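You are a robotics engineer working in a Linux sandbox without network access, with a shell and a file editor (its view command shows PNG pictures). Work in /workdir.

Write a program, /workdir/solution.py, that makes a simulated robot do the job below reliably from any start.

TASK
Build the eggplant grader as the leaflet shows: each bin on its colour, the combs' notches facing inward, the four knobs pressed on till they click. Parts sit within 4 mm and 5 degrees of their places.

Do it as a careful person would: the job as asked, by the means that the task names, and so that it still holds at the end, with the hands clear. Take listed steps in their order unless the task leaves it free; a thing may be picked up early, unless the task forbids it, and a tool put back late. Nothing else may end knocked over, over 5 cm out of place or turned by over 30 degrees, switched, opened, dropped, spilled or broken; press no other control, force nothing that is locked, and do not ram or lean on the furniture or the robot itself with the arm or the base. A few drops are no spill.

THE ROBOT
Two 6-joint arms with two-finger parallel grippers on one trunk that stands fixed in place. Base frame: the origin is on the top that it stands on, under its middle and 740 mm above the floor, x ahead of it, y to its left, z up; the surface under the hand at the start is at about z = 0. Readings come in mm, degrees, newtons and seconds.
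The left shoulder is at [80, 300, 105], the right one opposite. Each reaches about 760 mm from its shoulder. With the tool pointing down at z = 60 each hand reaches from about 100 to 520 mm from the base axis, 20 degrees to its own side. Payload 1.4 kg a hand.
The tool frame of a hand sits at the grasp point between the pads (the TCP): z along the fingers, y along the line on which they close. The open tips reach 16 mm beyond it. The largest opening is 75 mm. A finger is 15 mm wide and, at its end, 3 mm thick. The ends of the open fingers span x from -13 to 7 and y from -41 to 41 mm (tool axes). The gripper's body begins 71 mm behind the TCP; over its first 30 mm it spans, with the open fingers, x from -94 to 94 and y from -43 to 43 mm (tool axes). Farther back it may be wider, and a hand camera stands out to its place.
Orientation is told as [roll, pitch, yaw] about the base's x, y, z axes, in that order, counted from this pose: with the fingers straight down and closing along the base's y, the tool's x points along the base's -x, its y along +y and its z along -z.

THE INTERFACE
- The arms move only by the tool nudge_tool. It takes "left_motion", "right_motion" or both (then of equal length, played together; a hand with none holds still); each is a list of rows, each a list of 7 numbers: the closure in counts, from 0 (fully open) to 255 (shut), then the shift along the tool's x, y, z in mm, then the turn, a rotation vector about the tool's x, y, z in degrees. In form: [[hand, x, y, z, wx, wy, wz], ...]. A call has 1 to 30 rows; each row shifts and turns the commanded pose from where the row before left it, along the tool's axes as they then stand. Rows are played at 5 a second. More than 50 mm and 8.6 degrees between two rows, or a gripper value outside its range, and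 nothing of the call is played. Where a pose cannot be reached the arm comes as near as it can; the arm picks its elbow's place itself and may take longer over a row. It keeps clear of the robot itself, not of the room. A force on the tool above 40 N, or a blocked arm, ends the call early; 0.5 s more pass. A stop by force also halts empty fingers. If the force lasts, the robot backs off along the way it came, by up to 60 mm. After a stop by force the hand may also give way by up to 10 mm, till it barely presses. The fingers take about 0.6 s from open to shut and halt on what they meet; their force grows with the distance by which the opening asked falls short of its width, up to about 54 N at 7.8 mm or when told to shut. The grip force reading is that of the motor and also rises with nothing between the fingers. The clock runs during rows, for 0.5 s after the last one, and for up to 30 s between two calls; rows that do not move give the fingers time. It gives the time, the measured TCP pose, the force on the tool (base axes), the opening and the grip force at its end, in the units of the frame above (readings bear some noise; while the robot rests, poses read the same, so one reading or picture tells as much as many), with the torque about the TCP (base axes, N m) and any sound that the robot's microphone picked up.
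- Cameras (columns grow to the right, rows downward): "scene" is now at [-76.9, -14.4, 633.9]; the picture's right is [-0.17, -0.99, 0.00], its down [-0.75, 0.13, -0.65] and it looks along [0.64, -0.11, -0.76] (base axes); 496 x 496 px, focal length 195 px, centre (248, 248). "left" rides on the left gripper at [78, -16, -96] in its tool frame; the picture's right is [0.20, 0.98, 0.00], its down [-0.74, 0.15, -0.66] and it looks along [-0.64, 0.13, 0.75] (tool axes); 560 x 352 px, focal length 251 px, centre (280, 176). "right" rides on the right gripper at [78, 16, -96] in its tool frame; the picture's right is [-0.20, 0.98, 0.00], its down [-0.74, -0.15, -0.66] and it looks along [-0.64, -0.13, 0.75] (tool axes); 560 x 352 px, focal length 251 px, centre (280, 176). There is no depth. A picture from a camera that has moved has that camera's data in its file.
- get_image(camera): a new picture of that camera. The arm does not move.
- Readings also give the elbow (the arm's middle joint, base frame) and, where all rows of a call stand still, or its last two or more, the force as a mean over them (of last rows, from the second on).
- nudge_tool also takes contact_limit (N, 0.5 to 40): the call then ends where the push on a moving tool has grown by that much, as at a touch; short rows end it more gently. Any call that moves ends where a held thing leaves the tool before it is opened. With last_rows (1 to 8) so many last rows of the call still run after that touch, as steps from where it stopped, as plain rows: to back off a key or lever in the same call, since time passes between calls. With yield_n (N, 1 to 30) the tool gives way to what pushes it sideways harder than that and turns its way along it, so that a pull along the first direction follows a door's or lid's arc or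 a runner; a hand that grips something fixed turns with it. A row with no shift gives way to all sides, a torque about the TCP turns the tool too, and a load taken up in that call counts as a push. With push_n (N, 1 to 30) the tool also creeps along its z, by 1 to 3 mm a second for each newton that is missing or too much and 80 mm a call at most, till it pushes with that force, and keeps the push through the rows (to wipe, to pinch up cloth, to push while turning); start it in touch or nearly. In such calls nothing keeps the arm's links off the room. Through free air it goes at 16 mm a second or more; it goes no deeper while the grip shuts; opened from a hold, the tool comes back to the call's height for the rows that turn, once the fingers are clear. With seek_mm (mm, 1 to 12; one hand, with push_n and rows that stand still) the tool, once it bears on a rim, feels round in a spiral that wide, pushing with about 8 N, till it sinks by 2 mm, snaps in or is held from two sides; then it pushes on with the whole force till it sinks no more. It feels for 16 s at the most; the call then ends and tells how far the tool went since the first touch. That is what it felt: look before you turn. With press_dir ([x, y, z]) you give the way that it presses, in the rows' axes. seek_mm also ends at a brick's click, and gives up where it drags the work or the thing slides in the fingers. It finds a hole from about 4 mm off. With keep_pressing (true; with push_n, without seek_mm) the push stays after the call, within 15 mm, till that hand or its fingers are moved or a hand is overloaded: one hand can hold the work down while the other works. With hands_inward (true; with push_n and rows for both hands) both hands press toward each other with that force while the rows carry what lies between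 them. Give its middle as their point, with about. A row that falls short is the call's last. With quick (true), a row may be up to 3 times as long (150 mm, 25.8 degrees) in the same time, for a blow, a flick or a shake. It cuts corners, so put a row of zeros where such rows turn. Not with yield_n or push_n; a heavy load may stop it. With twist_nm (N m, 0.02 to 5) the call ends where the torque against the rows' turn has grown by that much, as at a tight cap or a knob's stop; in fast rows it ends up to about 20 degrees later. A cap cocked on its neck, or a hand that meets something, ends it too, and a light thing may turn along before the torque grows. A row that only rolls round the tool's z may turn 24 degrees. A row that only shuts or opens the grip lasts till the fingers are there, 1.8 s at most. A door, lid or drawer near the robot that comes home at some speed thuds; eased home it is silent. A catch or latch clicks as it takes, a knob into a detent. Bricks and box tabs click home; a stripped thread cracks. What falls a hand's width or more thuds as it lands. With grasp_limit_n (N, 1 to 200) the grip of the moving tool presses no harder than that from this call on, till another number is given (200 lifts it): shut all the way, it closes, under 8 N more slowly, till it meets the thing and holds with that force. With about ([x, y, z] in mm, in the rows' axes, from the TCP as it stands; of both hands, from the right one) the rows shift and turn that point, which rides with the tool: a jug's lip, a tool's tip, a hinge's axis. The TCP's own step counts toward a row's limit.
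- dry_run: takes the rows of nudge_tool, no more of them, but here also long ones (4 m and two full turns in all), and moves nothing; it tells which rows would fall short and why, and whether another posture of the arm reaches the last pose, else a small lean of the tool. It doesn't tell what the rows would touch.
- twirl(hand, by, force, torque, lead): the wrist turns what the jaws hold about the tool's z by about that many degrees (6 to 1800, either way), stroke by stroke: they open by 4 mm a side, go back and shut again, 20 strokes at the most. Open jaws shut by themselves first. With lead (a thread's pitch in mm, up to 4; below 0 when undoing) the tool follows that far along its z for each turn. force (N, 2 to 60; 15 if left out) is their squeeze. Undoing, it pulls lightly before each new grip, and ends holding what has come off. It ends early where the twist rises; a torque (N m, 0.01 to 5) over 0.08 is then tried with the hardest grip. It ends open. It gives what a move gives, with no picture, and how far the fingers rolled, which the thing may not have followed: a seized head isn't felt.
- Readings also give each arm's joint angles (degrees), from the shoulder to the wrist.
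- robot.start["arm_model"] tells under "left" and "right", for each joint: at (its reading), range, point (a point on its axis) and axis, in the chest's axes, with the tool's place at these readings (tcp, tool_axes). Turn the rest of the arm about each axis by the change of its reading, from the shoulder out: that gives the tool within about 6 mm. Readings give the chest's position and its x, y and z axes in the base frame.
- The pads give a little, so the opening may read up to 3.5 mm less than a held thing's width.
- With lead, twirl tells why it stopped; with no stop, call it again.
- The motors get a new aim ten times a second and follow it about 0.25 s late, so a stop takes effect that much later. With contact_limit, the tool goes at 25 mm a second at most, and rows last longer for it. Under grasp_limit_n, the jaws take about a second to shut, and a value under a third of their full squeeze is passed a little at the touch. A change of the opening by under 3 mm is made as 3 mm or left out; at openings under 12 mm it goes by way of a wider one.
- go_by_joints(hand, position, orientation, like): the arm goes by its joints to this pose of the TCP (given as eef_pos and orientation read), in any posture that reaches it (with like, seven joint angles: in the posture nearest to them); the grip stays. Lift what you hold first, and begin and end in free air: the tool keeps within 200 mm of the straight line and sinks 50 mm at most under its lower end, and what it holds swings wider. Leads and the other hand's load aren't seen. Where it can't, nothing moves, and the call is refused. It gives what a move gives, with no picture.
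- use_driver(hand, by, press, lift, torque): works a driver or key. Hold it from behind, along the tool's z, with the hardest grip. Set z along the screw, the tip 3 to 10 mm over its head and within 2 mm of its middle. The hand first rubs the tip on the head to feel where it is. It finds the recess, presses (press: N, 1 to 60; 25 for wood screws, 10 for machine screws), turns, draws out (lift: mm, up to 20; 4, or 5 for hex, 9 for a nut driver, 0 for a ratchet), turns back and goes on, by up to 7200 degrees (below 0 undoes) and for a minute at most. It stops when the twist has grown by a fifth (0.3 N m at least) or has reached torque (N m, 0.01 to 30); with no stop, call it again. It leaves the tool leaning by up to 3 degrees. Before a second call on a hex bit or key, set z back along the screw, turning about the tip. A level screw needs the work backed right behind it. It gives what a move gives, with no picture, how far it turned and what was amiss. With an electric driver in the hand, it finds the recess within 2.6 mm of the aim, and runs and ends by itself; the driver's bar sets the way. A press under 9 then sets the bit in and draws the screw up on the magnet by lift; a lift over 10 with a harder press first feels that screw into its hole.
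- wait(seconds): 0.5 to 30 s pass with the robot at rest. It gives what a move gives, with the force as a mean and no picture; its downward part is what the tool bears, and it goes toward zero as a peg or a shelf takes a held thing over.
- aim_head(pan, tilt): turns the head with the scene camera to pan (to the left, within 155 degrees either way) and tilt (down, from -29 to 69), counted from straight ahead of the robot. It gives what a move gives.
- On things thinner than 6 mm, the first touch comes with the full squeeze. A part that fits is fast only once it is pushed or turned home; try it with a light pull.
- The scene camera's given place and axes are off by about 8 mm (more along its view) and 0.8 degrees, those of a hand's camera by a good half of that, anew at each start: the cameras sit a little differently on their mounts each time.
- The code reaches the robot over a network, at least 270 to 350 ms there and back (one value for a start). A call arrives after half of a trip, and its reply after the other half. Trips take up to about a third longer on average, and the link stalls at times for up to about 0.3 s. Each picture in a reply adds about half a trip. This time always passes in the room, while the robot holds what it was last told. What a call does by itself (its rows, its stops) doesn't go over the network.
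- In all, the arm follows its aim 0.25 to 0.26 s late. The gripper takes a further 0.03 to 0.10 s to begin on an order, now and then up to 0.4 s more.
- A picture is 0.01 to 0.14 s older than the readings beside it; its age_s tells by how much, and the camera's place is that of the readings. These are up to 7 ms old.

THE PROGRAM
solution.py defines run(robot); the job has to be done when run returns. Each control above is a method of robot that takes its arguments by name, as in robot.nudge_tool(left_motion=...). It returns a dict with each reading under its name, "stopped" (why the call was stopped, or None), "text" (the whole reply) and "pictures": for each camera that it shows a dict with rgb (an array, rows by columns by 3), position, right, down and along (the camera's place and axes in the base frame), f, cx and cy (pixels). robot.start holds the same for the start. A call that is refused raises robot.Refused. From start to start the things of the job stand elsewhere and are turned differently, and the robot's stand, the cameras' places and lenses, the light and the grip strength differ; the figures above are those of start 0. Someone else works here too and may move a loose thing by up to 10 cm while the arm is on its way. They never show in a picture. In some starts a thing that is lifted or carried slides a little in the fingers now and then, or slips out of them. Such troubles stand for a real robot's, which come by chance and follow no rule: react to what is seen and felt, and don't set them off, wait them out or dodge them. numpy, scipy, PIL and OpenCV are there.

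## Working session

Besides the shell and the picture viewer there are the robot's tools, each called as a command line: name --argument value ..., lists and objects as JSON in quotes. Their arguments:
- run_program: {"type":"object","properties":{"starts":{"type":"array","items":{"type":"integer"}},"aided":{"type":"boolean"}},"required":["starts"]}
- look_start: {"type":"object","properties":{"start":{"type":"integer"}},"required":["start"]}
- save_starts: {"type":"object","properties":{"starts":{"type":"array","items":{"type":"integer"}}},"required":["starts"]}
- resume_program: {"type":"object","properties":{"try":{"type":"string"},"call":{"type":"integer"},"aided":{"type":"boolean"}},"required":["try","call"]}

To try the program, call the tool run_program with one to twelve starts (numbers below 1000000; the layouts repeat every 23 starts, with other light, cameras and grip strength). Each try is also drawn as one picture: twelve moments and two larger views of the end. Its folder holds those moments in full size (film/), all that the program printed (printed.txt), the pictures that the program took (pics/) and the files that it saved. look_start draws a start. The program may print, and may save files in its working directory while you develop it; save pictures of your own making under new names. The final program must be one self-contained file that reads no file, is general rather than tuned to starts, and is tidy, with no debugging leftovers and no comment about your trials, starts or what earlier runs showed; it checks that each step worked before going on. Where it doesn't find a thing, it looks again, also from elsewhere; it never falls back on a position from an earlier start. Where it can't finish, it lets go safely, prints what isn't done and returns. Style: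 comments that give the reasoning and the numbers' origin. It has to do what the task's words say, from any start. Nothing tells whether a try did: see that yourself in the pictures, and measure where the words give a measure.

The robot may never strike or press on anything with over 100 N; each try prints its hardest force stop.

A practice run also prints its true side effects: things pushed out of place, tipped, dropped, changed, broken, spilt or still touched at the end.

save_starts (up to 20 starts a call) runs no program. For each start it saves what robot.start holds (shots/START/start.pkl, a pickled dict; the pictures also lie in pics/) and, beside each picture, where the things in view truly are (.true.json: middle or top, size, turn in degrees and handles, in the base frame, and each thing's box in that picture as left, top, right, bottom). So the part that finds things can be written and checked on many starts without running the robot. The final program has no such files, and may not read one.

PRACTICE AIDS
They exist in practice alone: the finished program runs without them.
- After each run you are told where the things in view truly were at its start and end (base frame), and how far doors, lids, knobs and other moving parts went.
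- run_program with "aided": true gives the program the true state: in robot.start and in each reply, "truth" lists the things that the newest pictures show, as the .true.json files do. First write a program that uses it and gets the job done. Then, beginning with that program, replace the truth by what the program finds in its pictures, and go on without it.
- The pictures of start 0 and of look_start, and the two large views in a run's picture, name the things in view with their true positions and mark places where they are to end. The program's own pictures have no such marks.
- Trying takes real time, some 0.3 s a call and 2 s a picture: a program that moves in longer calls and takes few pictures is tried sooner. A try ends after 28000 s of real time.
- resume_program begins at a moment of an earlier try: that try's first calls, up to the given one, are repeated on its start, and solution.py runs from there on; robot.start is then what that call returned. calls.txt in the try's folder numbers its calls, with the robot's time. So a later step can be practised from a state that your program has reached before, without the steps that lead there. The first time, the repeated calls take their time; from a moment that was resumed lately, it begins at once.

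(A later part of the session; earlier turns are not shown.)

```bash
cd /workdir; cat dev/p50_arm.py dev/p60_world.py
```

```text
# ---------------------------------------------------------------------------
# An arm: where its tool truly is, and how to get it somewhere
# ---------------------------------------------------------------------------

# The true joint angles differ from the read ones (degrees; from pictures of a known board) by
JOINT_OFFSET = [2.0, 2.0, 2.0, 3.0, 2.5, 3.0]        # a fixed amount,
SAG = np.array([0, 0.06, 0.16, 0.15, 0.4, 0.4])      # this much for each N m of weight,
DRIFT = np.array([0.15, 0.15, 0.2, 0.25, 0.2, 0.25])  # a rest that changes with the posture,
PLAY = np.array([0.12, 0.03, 0.03, 0.04, 0.06, 0.08])  # and backlash, anew after each move.
LINK_MASSES = (1.4, 1.0, 0.5, 0.9)                   # kg: upper arm, forearm, wrist, hand
FRICTION_LAG = [0.2, 0.35, 0.35, 0.4, 0.3, 0.3]      # degrees that a joint trails its command
SLIP = np.array([1, 0.1, 1, 0.2, 1, 0.2])            # a held thing slides along the pads (tool axes)


def weight_moments(hand, q):
    """Moment of the arm's own weight about each joint (N m)."""
    T, points, axes = chain(hand, q)
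    centres = [points[1:3].mean(0), points[2:4].mean(0), points[3], apply(T, (-44, 0, -110))]
    moments = np.zeros(6)
    for centre, mass, last in zip(centres, LINK_MASSES, (1, 2, 3, 5)):
        about = np.cross(centre - points, -9.81e-3 * mass * UP)
        moments[:last + 1] += (about * axes).sum(1)[:last + 1]
    return moments


class Arm:
    """Joint angles are the true ones unless they are called read."""

    def __init__(self, robot, belief, hand, on_reply):
        self.robot, self.belief, self.name, self.on_reply = robot, belief, hand, on_reply
        self.picture = Picture(robot.start["pictures"][hand])
        self.command = read_pose(robot.start, hand)
        self.command_known = False
        self.given_mount = inv(self.command) @ self.picture.camera
        self.read = read_joints(robot.start, hand)
        self.closure = 0
        self.held = None
        self.offset = belief.add(JOINT_OFFSET)
        self.sag = belief.add(0.6 * SAG + 0.03)
        self.foot = belief.add([4, 4, 5, 0.8, 0.8, 0])
        self.drift = belief.add(DRIFT)
        self.play = belief.add(PLAY)
        self.tool = belief.add([0.7, 0.7, 1.5, 0.15, 0.15, 0.15])
        self.mount = belief.add([3, 3, 6, 0.5, 0.5, 0.5])        # as the interface tells
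        self.lead = np.zeros(6)                                  # what the command needs on top
        self.lag = np.array(FRICTION_LAG)
        self.note(robot.start)

    # --- where it is

    def note(self, reading):
        self._note_pose(read_pose(reading, self.name), read_joints(reading, self.name))
        self.width = reading[self.name + "_width"]
        self.force = np.array(reading[self.name + "_wrist_force"], float)

    def note_picture(self, picture):
        self.picture = picture
        self._note_pose(picture.camera @ inv(self.given_mount), self.read)

    def _note_pose(self, T, otherwise):
        read = ik(self.name, T)                                  # finer than the angles' own reading
        if np.isnan(read).any():
            read = otherwise
        moved = np.abs(read - self.read).max()
        if moved > 0.2:
            self.belief.fade(self.drift, np.exp(-(moved / 40) ** 1.5), DRIFT)
            self.belief.fade(self.play, np.exp(-moved), PLAY)
            if self.held:
                self.held.loosen(SLIP * min(0.08 + 0.02 * moved, 0.6))
        self.read, self.moments = read, weight_moments(self.name, read)

    def error(self, x, moments):
        return x[self.offset] + x[self.drift] + x[self.play] + (SAG + x[self.sag]) * moments

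    def joints(self, x=None):
        return self.read + self.error(self.belief.x if x is None else x, self.moments)

    def flange(self, x=None):
        return twist((self.belief.x if x is None else x)[self.tool])

    def root(self, x=None):
        axis = pose(ARM_AXIS[self.name])
        return axis @ twist((self.belief.x if x is None else x)[self.foot]) @ inv(axis)

    def pose(self, x=None):
        return self.root(x) @ fk(self.name, self.joints(x)) @ self.flange(x)

    def chain(self, q):
        """As chain(), with all that is known about this arm."""
        root, (T, points, axes) = self.root(), chain(self.name, q)
        return root @ T @ self.flange(), apply(root, points), axes @ root[:3, :3].T

    def lens(self, x=None):
        """The camera in the tool's axes."""
        return self.given_mount @ twist((self.belief.x if x is None else x)[self.mount])

    def camera(self, x=None):
        return self.pose(x) @ self.lens(x)

    def used(self):
        return np.r_[self.offset, self.sag, self.foot, self.drift, self.play, self.tool, self.mount]

    def shake(self, share=1.0):
        self.belief.loosen(self.drift, share * DRIFT)

    def solve(self, T):
        return ik(self.name, inv(self.root()) @ T @ inv(self.flange()))

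    def opening(self):
        return round(4 * float(self.width)) / 4

    @contextmanager
    def imagined_at(self, q):
        """For as long as this lasts, believe that the joints are at q."""
        read, self.read = self.read, self.read + q - self.joints()
        try:
            yield
        finally:
            self.read = read

    def balls(self):
        """Balls that cover the arm as it stands, in the base frame: links first, fingers last."""
        hand = hand_balls(self.name, self.opening())
        return np.r_[link_balls(*self.chain(self.joints())[1:]),
                     np.c_[apply(self.pose(), hand[:, :3]), hand[:, 3]]]

    # --- moving

    def _send(self, rows, **options):
        """Play rows; false if they were cut short, when the command is where the tool stopped."""
        for first in range(0, len(rows), 30):
            reply = self.robot.nudge_tool(**{self.name + "_motion": rows[first:first + 30]}, **options)
            self.on_reply(reply)
            self.told = reply["text"]
            if reply["stopped"] or "out of reach" in reply["text"]:
                self.command, self.command_known = read_pose(reply, self.name), False
                return False
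        return True

    def _row(self, step=np.eye(4)):
        return [self.closure] + untwist(step).tolist()

    def _follow(self, path, **options):
        """Lead the joints along a path, ahead of it by what friction and weight hold them back."""
        rows, before = [], self.joints()
        for q in path:
            read = q - self.error(self.belief.x, weight_moments(self.name, q))
            way = np.tanh((q - before) / 0.1)
            before = np.clip(before, q - 0.5, q + 0.5)
            start, self.command = self.command, fk(self.name, read + self.lead + self.lag * way)
            shift, angle = gap(start, self.command)
            count = int(max(shift / 45, angle / 8)) + 1          # a row may have 50 mm and 8.6 degrees
            poses = [blend(start, self.command, k / count) for k in range(count + 1)]
            rows += [self._row(inv(a) @ b) for a, b in zip(poses, poses[1:])]
        return self._send(rows + [self._row()] * 2, **options), read - self.read, way

    def _learn(self, short, way):
        if np.abs(short).max() < 3:
            self.lead += 0.45 * short
            self.lag = np.clip(self.lag + 0.1 * short * way, 0.1, 1.2)

    def _fix_command(self):
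        """Rows are steps from the command, so it has to be known; go_by_joints sets it outright."""
        angles = Rotation.from_matrix(self.command[:3, :3] @ DOWN).as_euler("xyz", degrees=True)
        try:
            self.on_reply(self.robot.go_by_joints(hand=self.name, position=self.command[:3, 3].tolist(),
                                                  orientation=angles.tolist()))
            self.command_known = True
        except self.robot.Refused:
            pass

    def run_through(self, corners):
        """Go along straight lines in joint space, through free air."""
        if not self.command_known and len(corners) and self.pose()[2, 3] > 60:
            self._fix_command()
        path, start = [], self.joints()
        for end in corners:
            # Gently off and gently to rest, so that the arm doesn't cut corners or shake its load
            count = int(np.ceil(1.4 * max(sweep(self.name, start, end) / 36, np.abs(end - start).max() / 7)))
            shares = 0.5 - 0.5 * np.cos(np.pi * np.arange(1, count + 2) / (count + 1))
            path += [start + s * (end - start) for s in shares]
            start = end
        done, short, way = self._follow(path)
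        if done:
            self._learn(short, way)
        return done

    def go(self, T, step=10.0, free=True, **options):
        """Take the tool straight to T, by step mm a row.  Unless free, it may be held back."""
        start = self.pose()
        shift, angle = gap(start, T)
        count = int(max(shift / step, angle * 4 / step)) + 1
        path = self.solve(np.array([blend(start, T, k / count) for k in range(1, count + 1)]))
        if joint_room(path).min() < -3:
            return False
        done, short, way = self._follow(path, **options)
        if done and free:
            self._learn(short, way)
        return done

    def settle(self, T, within, tries=4):
        """Go to T, and again while friction leaves the tool farther off than within (mm)."""
        for _ in range(tries):
            if not self.go(T):
                return False
            shift, angle = gap(self.pose(), T)
            if max(shift, 1.5 * angle) < within:
                break
        return True

    def open_to(self, opening):
        closure = int(round(255 * (1 - opening / FULL_OPENING)))
        if closure != self.closure:
            self.closure = closure
            self._send([self._row()] * 3)


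def sweep(hand, a, b):
    """About how far the tool, or what it holds, goes between two sets of joint angles (mm)."""
    T = fk(hand, np.linspace(a, b, 6))
    return sum(shift + 1.5 * angle for shift, angle in map(gap, T, T[1:]))


# ---------------------------------------------------------------------------
# The world: looking at things and finding them
# ---------------------------------------------------------------------------

TABLE_AREA = ((0, 760), (-720, 580))       # where things are searched for
FOUND_SCORE = 0.42                         # of a search; a plain view scores 0.7 and more
GOOD_SHARE = 0.55                          # of a thing's edges; a plain view shows 0.7 and more
LOOK_ALIKE = {"white": ("white", "steel"), "steel": ("white", "steel"), "black": ("black", "brown")}


class World:
    def __init__(self, robot):
        self.robot = robot
        self.belief = Belief()
        self.head = Head(self.belief, robot.start)
        self.arms = [Arm(robot, self.belief, hand, self.note) for hand in HANDS]
        self.things = []
        self.stand = stand_shape()
        self.random = np.random.default_rng(0)

    def add(self, *args, **options):
        self.things.append(Thing(self.belief, *args, **options))
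        return self.things[-1]

    def note(self, reply):
        for arm in self.arms:
            arm.note(reply)

    def other(self, arm):
        return self.arms[arm is self.arms[0]]

    def known(self):
        return [thing for thing in self.things if thing.found()]

    def family(self, thing):
        return [thing] + [t for child in self.things if child.parent is thing for t in self.family(child)]

    def save(self):
        return self.belief.x.copy(), self.belief.P.copy(), [(t.parent, t.anchor) for t in self.things]

    def restore(self, saved):
        self.belief.x, self.belief.P = saved[0].copy(), saved[1].copy()
        for thing, (parent, anchor) in zip(self.things, saved[2]):
            thing.parent, thing.anchor = parent, anchor

    # --- what a camera should see

    def _owners(self):
        return self.known() + self.arms

    def _shapes(self):
        return [t.shape for t in self.known()] + [gripper_shape(arm.opening()) for arm in self.arms] + [self.stand]

    def _poses(self):
        return np.array([owner.pose() for owner in self._owners()] + [np.eye(4)])

    def _blinds(self, eye):
        """The balls of the arms (up to the hands' bodies) that hide things from a camera, in its axes."""
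        balls = np.concatenate([arm.balls()[:LINK_BALLS + 7 * (arm is not eye)] for arm in self.arms])
        balls[:, :3] = apply(inv(eye.camera()), balls[:, :3])
        return balls[np.linalg.norm(balls[:, :3], axis=1) > balls[:, 3] + 10]

    def numbers(self, things):
        owners = self._owners()
        return [owners.index(t) for t in things]

    def outline(self, eye, things):
        return Outline(eye.picture, list(zip(self._shapes(), inv(eye.camera()) @ self._poses())),
                       self.numbers(things), self._blinds(eye))

    # --- measuring

    def snap(self, eye):
        eye.note_picture(Picture(self.robot.get_image(camera=eye.name)["pictures"][eye.name]))

    def measure(self, eye, things, blur=12.0, guess=None):
        """Fit things to the eye's picture and believe it.  Gives support(things), as of a Fit.

        guess(place, size) may tell where the fit begins; place(w) is the first thing's pose in the camera.
        """
        belief, wanted, poses = self.belief, self.numbers(things), self._poses()
        moving = list(things) + [eye] * (eye in self.arms)

        def place(x):
            poses[self.numbers(moving)] = [owner.pose(x) for owner in moving]
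            return inv(eye.camera(x)) @ poses

        before = place(belief.x)
        D = belief.directions(lambda x: np.concatenate([difference(*pair) for pair in
                                                        zip(place(x)[wanted], before[wanted])]), uses(eye, *things))
        w = guess(lambda v: place(belief.x + D @ v)[wanted[0]], D.shape[1]) if guess else np.zeros(D.shape[1])
        fit = Fit(eye.picture, self._shapes(), wanted, self._blinds(eye), lambda v: place(belief.x + D @ v), w, blur)
        belief.take(D, fit.w, fit.cov)
        return lambda some=things: fit.support(self.numbers(some))

    def best_of(self, attempts, least, enough=0.85):
        """Make attempts, each from the present belief, and keep the one that gives the most.

        Gives that much.  If it is no more than least, the belief stays as it was.
        """
        saved = best = self.save()
        most = 0.0
        for attempt in attempts:
            value = attempt()
            if value > max(most, least):
                best = self.save()
            most = max(most, value)
            self.restore(saved)
            if most > enough:
                break
        self.restore(best)
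        return most

    def sight_fingers(self, arm):
        """Learn from the fingers in a picture how the hand's camera sits on its mount."""
        def attempt():
            return self.measure(arm, [arm], 8.0, lambda _, size: 0.9 * self.random.normal(size=size))()[1]

        self.snap(arm)
        return self.best_of([attempt] * 8, GOOD_SHARE) > GOOD_SHARE

    def align(self, eye, thing):
        """Measure a thing that may lie far from where the picture should show it.  Gives its share."""
        def attempt():
            count, share = self.measure(eye, family, 6.0, lambda place, size: best_guess(
                eye.picture, self._marks(thing), place, size, self.random))()
            return share * (count >= 10)

        family = self.family(thing)
        return self.best_of([attempt] * 3, GOOD_SHARE, 0.7)

    def look(self, eye):
        self.snap(eye)
        self.study(eye)

    def study(self, eye):
        """Learn from the eye's picture about all things in it, and notice those that have moved."""
        known = self.known()
        if not known:
            return
        counts = np.bincount(self.outline(eye, known).body, minlength=len(known))
        for thing in known:
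            thing.seen = False
        things = [t for t, count in zip(known, counts) if count >= 10]
        if not things:
            return
        saved = self.save()
        support = self.measure(eye, things)
        if support()[1] < GOOD_SHARE:              # perhaps it is the camera that is elsewhere
            first = self.save()
            self.restore(saved)
            eye.shake(4)
            shaken, second = self.save(), self.measure(eye, things)
            if second()[1] > support()[1] + 0.1:
                support, saved = second, shaken
            else:
                self.restore(first)
        shares = {t: support([t]) for t in things}
        doubtful = [t for t in things if shares[t][1] < GOOD_SHARE]
        if doubtful:
            self.restore(saved)
            if len(doubtful) < len(things):
                self.measure(eye, [t for t in things if t not in doubtful])
        for thing in things:
            count, share = shares[thing]
            if thing in doubtful and count >= 10:
                share = self._look_closer(eye, thing)
            thing.seen = share > 0.45 and count >= 10
            thing.missed = share < 0.3 and count >= 20 or thing.missed and not thing.seen

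    def _look_closer(self, eye, thing):
        """Try whether a thing has slipped or been moved.  Gives the share of its edges found."""
        def loosened(what, unsure):
            what.loosen(unsure)
            return self.measure(eye, self.family(what))()[1] - 0.12

        def searched():
            return self.find(eye, root, reach=150) - 0.15

        root = thing
        while isinstance(root.parent, Thing):
            root = root.parent
        attempts = [lambda: self.measure(eye, [thing])()[1]]
        if thing.parent:
            attempts.append(lambda: loosened(thing, 5 * SLIP if thing.parent in self.arms else spread(4, 3, 2, 2)))
        if not root.parent:
            attempts += [lambda: loosened(root, spread(5, 0, 0, 3)), searched]
        return self.best_of(attempts, 0.4, GOOD_SHARE)

    # --- searching

    def _marks(self, thing):
        """The marks of a thing and of what lies on it, in its axes."""
        marks = [(paint, heights, *np.array(pair, float)) for paint, heights, *pair in thing.shape.marks]
        return marks + [(paint, heights, *apply(child.relative(), pair)) for child in self.things
                        if child.parent is thing for paint, heights, *pair in self._marks(child)]

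    def _hidden(self, eye, family):
        """Gives hidden(paint, height): the pixels where other things may hide or mimic such a mark."""
        picture, to_camera = eye.picture, inv(eye.camera())
        robot = np.zeros((picture.height, picture.width), np.uint8)
        for ball in self._blinds(eye):
            if ball[2] > ball[3] / 2:
                cv2.fillConvexPoly(robot, picture.silhouette(ball[:3] + ball[3] * BALL_CORNERS), 1)
        owners = self.known() + [None] * 3
        solids = [(owner, PAINTS[paint], apply(T, corners))
                  for owner, shape, T in zip(owners, self._shapes(), self._poses()) if owner not in family
                  for corners, paint in zip(shape.corners, shape.paints)]

        def hidden(paint, height):
            mask = robot.copy()
            for owner, other, corners in solids:
                if owner is None or other in LOOK_ALIKE.get(paint, (paint,)) or corners[:, 2].max() > height + 15:
                    seen = apply(to_camera, corners)
                    if seen[:, 2].max() > 10:
                        cv2.fillConvexPoly(mask, picture.silhouette(seen), 1)
            return cv2.dilate(mask, np.ones((5, 5), np.uint8)) > 0

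        return hidden

    def candidates(self, eye, thing, reach=None):
        """Search the eye's picture for a thing on the table, with what lies on it: [(score, pose)]."""
        height = -thing.shape.low[2]
        marks = [(paint, heights, on + height * UP, beside + height * UP) for paint, heights, on, beside in self._marks(thing)]
        area = [(c - reach, c + reach) for c in thing.pose()[:2, 3]] if reach else TABLE_AREA
        peaks = search(eye.picture, eye.camera(), marks, self._hidden(eye, self.family(thing)), area,
                       thing.grain, thing.period)
        return [(score, flat(x, y, yaw, height)) for score, x, y, yaw in peaks]

    def find(self, eye, thing, reach=None, least=FOUND_SCORE):
        """Search for a thing, and believe the place that shows most of its edges.  Gives that share, or 0."""
        def attempt(score, T):
            thing.put(None, T, spread(15, 0.1, 0.05, 6))
            size = eye.picture.f / np.linalg.norm(eye.camera()[:3, 3] - T[:3, 3])      # pixels a mm
            count, share = self.measure(eye, self.family(thing), max(2.0, 1.5 * thing.grain * size))()
            return (share - (peaks[0][0] - score)) * (count >= 8)

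        peaks = self.candidates(eye, thing, reach)
        share = self.best_of([partial(attempt, *peak) for peak in peaks if peak[0] > least], 0.5)
        if share <= 0.5:
            return 0.0
        thing.seen, thing.missed = True, False
        return share

    def verify(self, eye, thing):
        """Whether the eye's picture shows a thing well and whole enough to be sure of it, at or near its place."""
        family = self.family(thing)
        size = eye.picture.f / np.linalg.norm(eye.camera()[:3, 3] - thing.pose()[:3, 3])
        ends = apply(inv(eye.camera()) @ thing.pose(), thing.shape.hull()[::2])
        if size < 0.6 or eye.picture.inside(eye.picture.project(ends)).mean() < 0.5:
            return False

        def as_believed():
            count, share = self.measure(eye, family)()
            return (share + 0.03) * (count >= 10)

        return self.best_of([as_believed, lambda: self.find(eye, thing, reach=80)], GOOD_SHARE) > GOOD_SHARE
```

```bash
cd /workdir; cat dev/p65_grips.py dev/p70_plan.py
```

```text
# ---------------------------------------------------------------------------
# How the parts may be held, and where they belong
# ---------------------------------------------------------------------------

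PINCH = 9.0                  # the pads hold best this far beyond the TCP
BACK_OFF = 45.0              # a hand comes and goes this far along its fingers
LEANS = np.arange(-52.5, 53, 7.5)
HALF_TURN = flat(0, 0, 180)


def backed(T, distance=BACK_OFF):
    return T @ pose((0, 0, -distance))


def raised(T, height):
    return T + height * (pose(UP) - np.eye(4))


def placed(T, balls):
    """Centres (..., n, 3) of balls that ride with the poses T (..., 4, 4)."""
    return balls[:, :3] @ np.swapaxes(T[..., :3, :3], -1, -2) + T[..., None, :3, 3]


class Grips:
    """The tool poses, in a part's axes, at which it can be pinched, each with a cost."""

    def __init__(self, shape, pinches, width, wide, alike=(np.eye(4), HALF_TURN)):
        """pinches: (point, direction of closing, cost); wide: the opening to come with;
        alike: the turns that leave the part looking the same."""
        self.width, self.wide, self.alike = width, wide, np.array(alike)
        self.loose = max(width + 8, 13.0)         # smaller openings are reached by way of a wider one
        poses, costs = [], []
        for point, across, cost in pinches:
            for y in (across, -across):
                for lean in LEANS:
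                    z = rot(y, lean) @ unit(y * y[2] - UP)
                    poses.append(pose(point - PINCH * z, np.c_[np.cross(y, z), y, z]))
                    costs.append(cost + (lean / 45) ** 2)
        poses, room = np.array(poses), np.inf
        for hand in HANDS:
            balls = hand_balls(hand, wide)
            for back in (0, 15, 30):
                far = shape.distance(placed(backed(poses, back), balls), balls[:, 3] + 12)
                room = np.minimum(room, (far - 1.15 * balls[:, 3]).min(1))
        self.poses = poses[room > 2.5]
        self.costs = (costs + ramp(room, 6, 2.5))[room > 2.5]
        corners = shape.hull()
        edges = [dotted([a, b], 10) for a in corners for b in corners if (b > a).sum() == 1 and (b >= a).all()]
        self.outline = np.unique(np.concatenate(edges), axis=0)


def bin_grips(shape):
    """By a wall: the gap between two bins is too narrow for a finger.  The walls slope by 3.5 degrees."""
    pinches = []
    for k in (-1, 1):
        pinches += [(np.array([k * 26.2, y, 30]), rot("y", 3.3 * k)[:, 0], abs(y) / 40) for y in (-30, -15, 0, 15, 30)]
        pinches += [(np.array([x, k * 73.6, 30]), rot("x", -4 * k)[:, 1], 2.0) for x in (-10, 0, 10)]
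    return Grips(shape, pinches, 2.0, 24.0)


def comb_grips(shape, colour):
    """Below the pockets; the farther from the middle, the more its weight twists it in the fingers."""
    pinches = [(np.array([0, y, COMB_TOP[colour] - 21]), np.eye(3)[0], (y / 28) ** 2) for y in range(-50, 51, 10)]
    return Grips(shape, pinches, 16.0, 34.0, [np.eye(4)])


def rod_grips(shape):
    pinches = [(np.array([0.0, y, 0]), rot("y", roll)[:, 0], (y / 25) ** 2 + (roll / 45) ** 2)
               for y in (-30, -15, 0, 15, 30) for roll in range(-40, 41, 10)]
    return Grips(shape, pinches, 2 * ROD_RADIUS, 22.0,
                 [pose(R=rot("z", end) @ rot("y", roll)) for end in (0, 180) for roll in range(-80, 81, 10)])


def keeper_grips(shape):
    pinches = [(np.array([0, y, z]), np.eye(3)[0], (y / 40) ** 2 + (z - 8.5) / 4)
               for y in range(-60, 61, 15) for z in (8.5, 10, 11.5)]
    return Grips(shape, pinches, 16.0, 34.0)


def knob_grips(shape):
    pinches = [(z * UP, rot("z", yaw)[:, 0], (z - 9) / 4) for yaw in range(0, 180, 15) for z in (9, 10.5, 12)]
    return Grips(shape, pinches, 2 * KNOB_RADIUS, 36.0, [flat(0, 0, yaw) for yaw in range(0, 360, 15)])


class Seat:
    """Where a part belongs: a pose in its parent's axes."""

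    def __init__(self, parent, T, depth, play, ends, lift=None):
        """depth: how far the part sinks after it can first touch; play: how far off it may be then;
        ends: [(point of the part, the thing that takes it)]; lift: height at which it is in the open."""
        self.parent, self.T, self.depth, self.play, self.ends = parent, T, depth, play, ends
        self.lift = lift or depth + 20
        self.points = np.array([point for point, _ in ends], float)

    def relative(self):
        return self.T

    def pose(self):
        return self.parent.pose() @ self.relative() if self.parent else self.relative()

    def way_in(self):
        """The part's poses, relative to its seat: just before it can touch, and from there on."""
        heights = [self.depth] + [self.depth - 4] * (self.depth > 8) + [-1.0]
        return [pose(height * UP) for height in heights]

    def miss(self, T, offset=np.eye(4)):
        """From where the ends should be with the part at this offset to where they are with it at T."""
        return apply(T, self.points) - apply(self.pose() @ offset, self.points)


class RodSeat(Seat):
    """Between a pocket of the tall comb and the one across from it, wherever the combs stand."""

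    def __init__(self, base, combs, number):
        super().__init__(base, None, POCKET_DEPTH, 2.0, [((0, -ROD_HALF, 0), combs[0]), ((0, ROD_HALF, 0), combs[1])])
        self.pockets = [(comb, (POCKET_BACK, k * POCKETS[comb.colour][number], COMB_TOP[comb.colour] - POCKET_DEPTH + ROD_RADIUS))
                        for comb, k in zip(combs, (1, -1))]

    def relative(self):
        a, b = (apply(comb.relative(), pocket) for comb, pocket in self.pockets)
        along = unit(b - a)
        across = unit(np.cross(along, UP))
        return pose((a + b) / 2, np.c_[across, along, np.cross(across, along)])

    def way_in(self):
        """A rod is round and finds the pockets sideways, but has just 1 mm to spare at each end.

        So one end goes in first, well short of its pocket's back, and then slides up against it.
        """
        def at(slide, low, high):
            return pose((0, slide, (low + high) / 2), rot("x", np.degrees((high - low) / (2 * ROD_HALF))))

        return [at(3.5, 12.5, 24), at(3.5, 5, 17), at(-2.2, 5, 17), at(-2.2, 3, 4), at(0, -1, -1)]


# ---------------------------------------------------------------------------
# Planning: keeping clear, routes, views and grasps
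# ---------------------------------------------------------------------------

FREE_AREA = ((-330, 640), (-570, 480))     # clear of the walls; so is the table around things that lie beyond
TRAVEL_GAP = 15.0                          # mm: more than a moving arm strays from its path
REST = np.array([0.0, -33.0, 104.0, 63.0, 90.0, 0.0])      # the hand drawn in, 260 mm up
JOINT_WEIGHT = np.array([7.0, 7.0, 6.0, 3.5, 3.5, 2.0])    # about the mm that a degree moves the hand

Move = namedtuple("Move", "cost arm grasp alike seat")


class Planner:
    def __init__(self, world):
        self.world, self.random = world, world.random

    def clearance(self, arm, q, opening=None, ignore=(), floor=0.0, others=None):
        """For joint angles (n, 6): the least distance from the arm and its load to anything, up to 30 mm.

        others: the balls of the other arm, if not as it stands.
        """
        world, q = self.world, np.reshape(q, (-1, 6))
        if len(q) > 200:
            return np.concatenate([self.clearance(arm, part, opening, ignore, floor, others)
                                   for part in np.array_split(q, len(q) // 200 + 1)])
        hand = hand_balls(arm.name, opening or arm.opening())
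        if arm.held and arm.held not in ignore:
            load = apply(arm.held.relative(), arm.held.grips.outline)
            hand = np.r_[hand, np.c_[load, np.zeros(len(load))]]
        T, points, axes = arm.chain(q)
        links, in_hand = link_balls(points, axes), placed(T, hand)
        centres = np.concatenate([links[:, 2:, :3], in_hand], 1)
        radii = np.r_[link_balls(*chain(arm.name, REST)[1:])[2:, 3] + 8, hand[:, 3] + 4 * (hand[:, 3] > 0)]
        things = [t for t in world.known() if t.parent is not arm and t not in ignore]
        bodies = [(t.shape, t.pose()) for t in things] + [(world.stand, np.eye(4))]
        hulls = [apply(T, shape.hull()) for shape, T in bodies]
        area = np.array(FREE_AREA, float).T
        for t in world.known():
            if not t.parent and t.name != "leaflet":
                corners = apply(t.pose(), t.shape.hull())[:, :2]
                area = np.array([np.minimum(area[0], corners.min(0) - 65), np.maximum(area[1], corners.max(0) + 65)])
        inside = np.minimum(centres[..., :2] - area[0], area[1] - centres[..., :2]).min(-1)
        above = centres[..., 2] - floor * (np.arange(len(radii)) > 2)      # the upper arm cannot rise
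        room = np.minimum(np.minimum(above, inside) - radii, 30.0)
        for (shape, T), hull in zip(bodies, hulls):
            low, high = hull.min(0), hull.max(0)
            near = np.nonzero(centres[..., 2] - radii < high[2] + 30)
            some, reach = centres[near], radii[near[1]] + 30
            rows = ((some[:, :2] > low[:2] - reach[:, None]) & (some[:, :2] < high[:2] + reach[:, None])).all(1)
            near, reach = (near[0][rows], near[1][rows]), reach[rows]
            room[near] = np.minimum(room[near], shape.distance(apply(inv(T), some[rows]), reach) - reach + 30)
        room = room.min(1)
        # The robot refuses poses that come near itself.
        own = np.linalg.norm(in_hand[:, ::3, None] - links[:, None, :6, :3], axis=3) - hand[::3, 3, None] - links[:, None, :6, 3]
        others = world.other(arm).balls() if others is None else others
        others = others[(others[:, 3] > 0) | (np.arange(len(others)) % 4 == 0)]
        rows = (radii > 0) | (np.arange(len(radii)) % 4 == 0)
        apart = cdist(centres[:, rows].reshape(-1, 3), others[:, :3]) - others[:, 3]
        apart = apart.min(1).reshape(len(q), rows.sum()) - radii[rows]
        return np.minimum(room, np.minimum(own.min((1, 2), initial=99) - 5, apart.min(1) - 5))

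    # --- routes

    def route(self, arm, goal, floor=0.0):
        """Corners of a path in joint space that keeps clear, or None.  It may begin and end in a tight spot."""
        start = arm.joints()
        ends = fk(arm.name, [start, goal])[:, :3, 3]
        tight = self.clearance(arm, [start, goal], floor=floor)

        def free(q):
            far = cdist(fk(arm.name, q)[:, :3, 3], ends)
            return self.clearance(arm, q, floor=floor) >= np.minimum(TRAVEL_GAP, (tight - 2 + 0.2 * far).min(1))

        def passable(a, b):
            q = np.linspace(a, b, int(sweep(arm.name, a, b) / 9) + 3)
            return free(q[2::5]).all() and free(q).all()

        if passable(start, goal):
            return [goal]
        for count, width in ((60, 1.0), (250, 2.0)):
            nodes = start + self.random.uniform(-0.4, 1.4, (count, 1)).clip(0, 1) * (goal - start)
            nodes[:, 1:4] += self.random.uniform(0, 0.9, (count, 1)) * (REST - nodes)[:, 1:4]
            nodes += width * self.random.normal(size=(count, 6)) * [4, 4, 4, 6, 6, 8]
            nodes = nodes[joint_room(nodes) > 2]
            nodes = np.r_[[start, goal], nodes[self.clearance(arm, nodes, floor=floor) > TRAVEL_GAP + 5]]
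            lengths = cdist(nodes * JOINT_WEIGHT, nodes * JOINT_WEIGHT) + 60
            lengths[0, 1] = lengths[1, 0] = np.inf
            checked = set()
            for _ in range(count):                 # only the edges of the shortest path so far are checked
                before, path = dijkstra(lengths, indices=0, return_predecessors=True)[1], [1]
                while before[path[0]] >= 0:
                    path.insert(0, before[path[0]])
                if len(path) == 1:
                    break
                for a, b in zip(path, path[1:]):
                    if (a, b) not in checked and not passable(nodes[a], nodes[b]):
                        lengths[a, b] = lengths[b, a] = np.inf
                        break
                    checked.add((a, b))
                else:
                    return list(nodes[path[1:]])
        return None

    def way_out(self, arm, T, least):
        """The tool pose straight above T, by least or more, from which the arm can best travel."""
        heights = least + np.arange(0, 90, 10.0)
        q = arm.solve(np.array([raised(T, height) for height in heights]))
        count = max(int(np.cumprod(joint_room(q) > 1).sum()), 1)
        room = self.clearance(arm, np.nan_to_num(q[:count]))
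        return raised(T, heights[np.argmax(np.minimum(room, TRAVEL_GAP + 3) - 0.02 * heights[:count])])

    # --- views

    def views(self, arm, target, distances, gap=TRAVEL_GAP + 5, **options):
        """Joint angles, in the clear, at which the target lies in the picture's free half, beyond the fingers."""
        count, picture = 5000, arm.picture
        pixels = self.random.uniform([picture.centre[0] - 110, 50], [picture.centre[0] + 110, 130], (count, 2))
        cameras = np.tile(np.eye(4), (count, 1, 1))
        cameras[:, :3, :3] = Rotation.from_quat(self.random.normal(size=(count, 4))).as_matrix()
        sight = np.einsum("nij,nj->ni", cameras[:, :3, :3], unit(picture.rays(pixels)))
        cameras[:, :3, 3] = target - sight * self.random.uniform(*distances, (count, 1))
        q = arm.solve(cameras[sight[:, 2] < -0.2] @ inv(arm.lens()))
        q = q[(joint_room(q) > 4) & (np.abs(q[:, 0]) < 100)]
        return q[self.clearance(arm, q, **options) >= gap] if len(q) else q

    def blur(self, eye, thing, ends):
        """For each (point, other thing): how unsure a picture leaves the point's place on the other (3 x 3)."""
        world = self.world
        outline = world.outline(eye, [thing] + [other for other in {other for _, other in ends} if other])
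        known = np.diag(spread(4, 4, 3, 3) ** -2)

        def unsure(what, frame):
            rows = outline.body == world.numbers([what])[0]
            return np.linalg.inv(outline.information(rows, frame) + known)[:3, :3]

        frames = [inv(eye.camera()) @ pose(apply(thing.pose(), point)) for point, _ in ends]
        return np.array([unsure(thing, frame) + (unsure(other, frame) if other else 0)
                         for frame, (_, other) in zip(frames, ends)])

    def best_view(self, arm, views, thing, ends, besides=None):
        """Which of these views adds most to what the camera besides shows."""
        given = np.linalg.inv(self.blur(besides, thing, ends)) if besides else 0

        def rate(q):
            with arm.imagined_at(q):
                unsure = np.linalg.inv(np.linalg.inv(self.blur(arm, thing, ends)) + given)
            way = np.linalg.norm((q - arm.joints()) * JOINT_WEIGHT)
            return np.einsum("nii,i->", unsure, [1, 1, 0.4]) * (1 + way / 1500)

        return sorted(views[:40], key=rate)

    # --- grasps

    def _strain(self, arm, tools, lift):
        """A cost for working at these tool poses, by the nearness of joint stops; infinite if out of reach."""
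        room = np.min([joint_room(arm.solve(T)) for T in (tools, backed(tools), raised(tools, lift))], 0)
        return np.where(room > 3, 2 * ramp(room, 18, 3) ** 2, np.inf)

    def _crowding(self, arm, tools, part, opening):
        """A cost for the nearness of other things to the hand, at these poses and on the way there."""
        q = arm.solve(np.array([backed(tools, back) for back in (0, 20, BACK_OFF)]))
        with self.world.other(arm).imagined_at(REST):
            others = self.world.other(arm).balls()[:3]
        room = self.clearance(arm, q, opening, [part], floor=-8, others=others).reshape(3, -1).min(0)
        balls = hand_balls(arm.name, opening)
        lowest = (placed(tools, balls)[..., 2] - 1.2 * balls[:, 3]).min(1)
        return np.where((room > 2) & (lowest > 1), 2 * ramp(room, 9, 2), np.inf)

    def _costs(self, arm, part, T, seat):
        """Costs [alike, grasp] of taking a part from T to a seat, the things around left aside."""
        grips = part.grips
        there = seat.pose() @ grips.alike[:, None] @ grips.poses
        # A rod that was taken from one side and is put down from the other has its fingers askew.
        askew = (there[..., 2, 1] / 0.6) ** 2 + np.where(there[..., 2, 2] > -0.5, np.inf, 0)
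        return grips.costs + self._strain(arm, T @ grips.poses, 35) + self._strain(arm, there, seat.lift) + askew

    def ease(self, part, T, seat):
        return min(self._costs(arm, part, T, seat).min() for arm in self.world.arms)

    def direct(self, part, T, seat, banned=()):
        """The cheapest Move that takes a part from T to a seat in one grasp, or None."""
        grips, moves = part.grips, []
        for arm in self.world.arms:
            costs = self._costs(arm, part, T, seat)
            for other, grasp in banned:
                if other is arm:
                    costs += 3 * np.exp(-np.linalg.norm(grips.poses[:, :3, :3] - grasp[:3, :3], axis=(1, 2)) ** 2 / 0.2)
            usable = np.argsort(costs.min(0))[:min(np.isfinite(costs.min(0)).sum(), 250)]
            if not len(usable):
                continue
            costs = costs[:, usable] + self._crowding(arm, T @ grips.poses[usable], part, grips.wide)
            best = np.argsort(costs, axis=None)[:min(np.isfinite(costs).sum(), 250)]
            if not len(best):
                continue
            alike, grasp = np.unravel_index(best, costs.shape)
            there = seat.pose() @ grips.alike[alike] @ grips.poses[usable[grasp]]
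            total = costs[alike, grasp] + self._crowding(arm, there, part, grips.loose)
            k = total.argmin()
            if np.isfinite(total[k]):
                moves.append(Move(total[k], arm, grips.poses[usable[grasp[k]]], grips.alike[alike[k]], seat))
        return min(moves, key=lambda move: move.cost, default=None)

    def free_spots(self, part, count=400):
        """Seats for a part on the table, with room around."""
        world, height = self.world, -part.shape.low[2]
        spots = np.array([flat(*v, height) for v in self.random.uniform([110, -480, 0], [540, 380, 360], (count, 3))])
        points = placed(spots, part.grips.outline)
        room = np.min([shape.distance(apply(inv(T), points), 40).min(1) for shape, T in
                       [(t.shape, t.pose()) for t in world.known() if t is not part] + [(world.stand, np.eye(4))]], 0)
        room = np.minimum(room, (np.array(FREE_AREA)[:, 1] - 30 - points[..., :2]).min((1, 2)))
        ends = [(point, None) for point in (part.shape.low, part.shape.high)]
        return [Seat(None, T, 0.0, 8.0, ends) for T in spots[(room > 25) & (points[..., 0].min(1) > 40)]]

    def move(self, part, seat, banned=()):
        """The next Move toward a seat: there, or to a spot on the table from which it can be taken anew."""
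        T = part.pose()
        best = self.direct(part, T, seat, banned)
        if best and best.cost < 6:
            return best

        def promise(spot):
            return self.ease(part, T, spot) + self.ease(part, spot.pose(), seat)

        spots = self.free_spots(part, 3000 if len(part.grips.alike) < 3 else 100)
        for hope, k in sorted((promise(spot), k) for k, spot in enumerate(spots))[:12]:
            if best and hope + 4 > best.cost:
                break
            first, second = self.direct(part, T, spots[k], banned), self.direct(part, spots[k].pose(), seat)
            if first and second and (not best or first.cost + second.cost + 4 < best.cost):
                best = first._replace(cost=first.cost + second.cost + 4)
        return best
```

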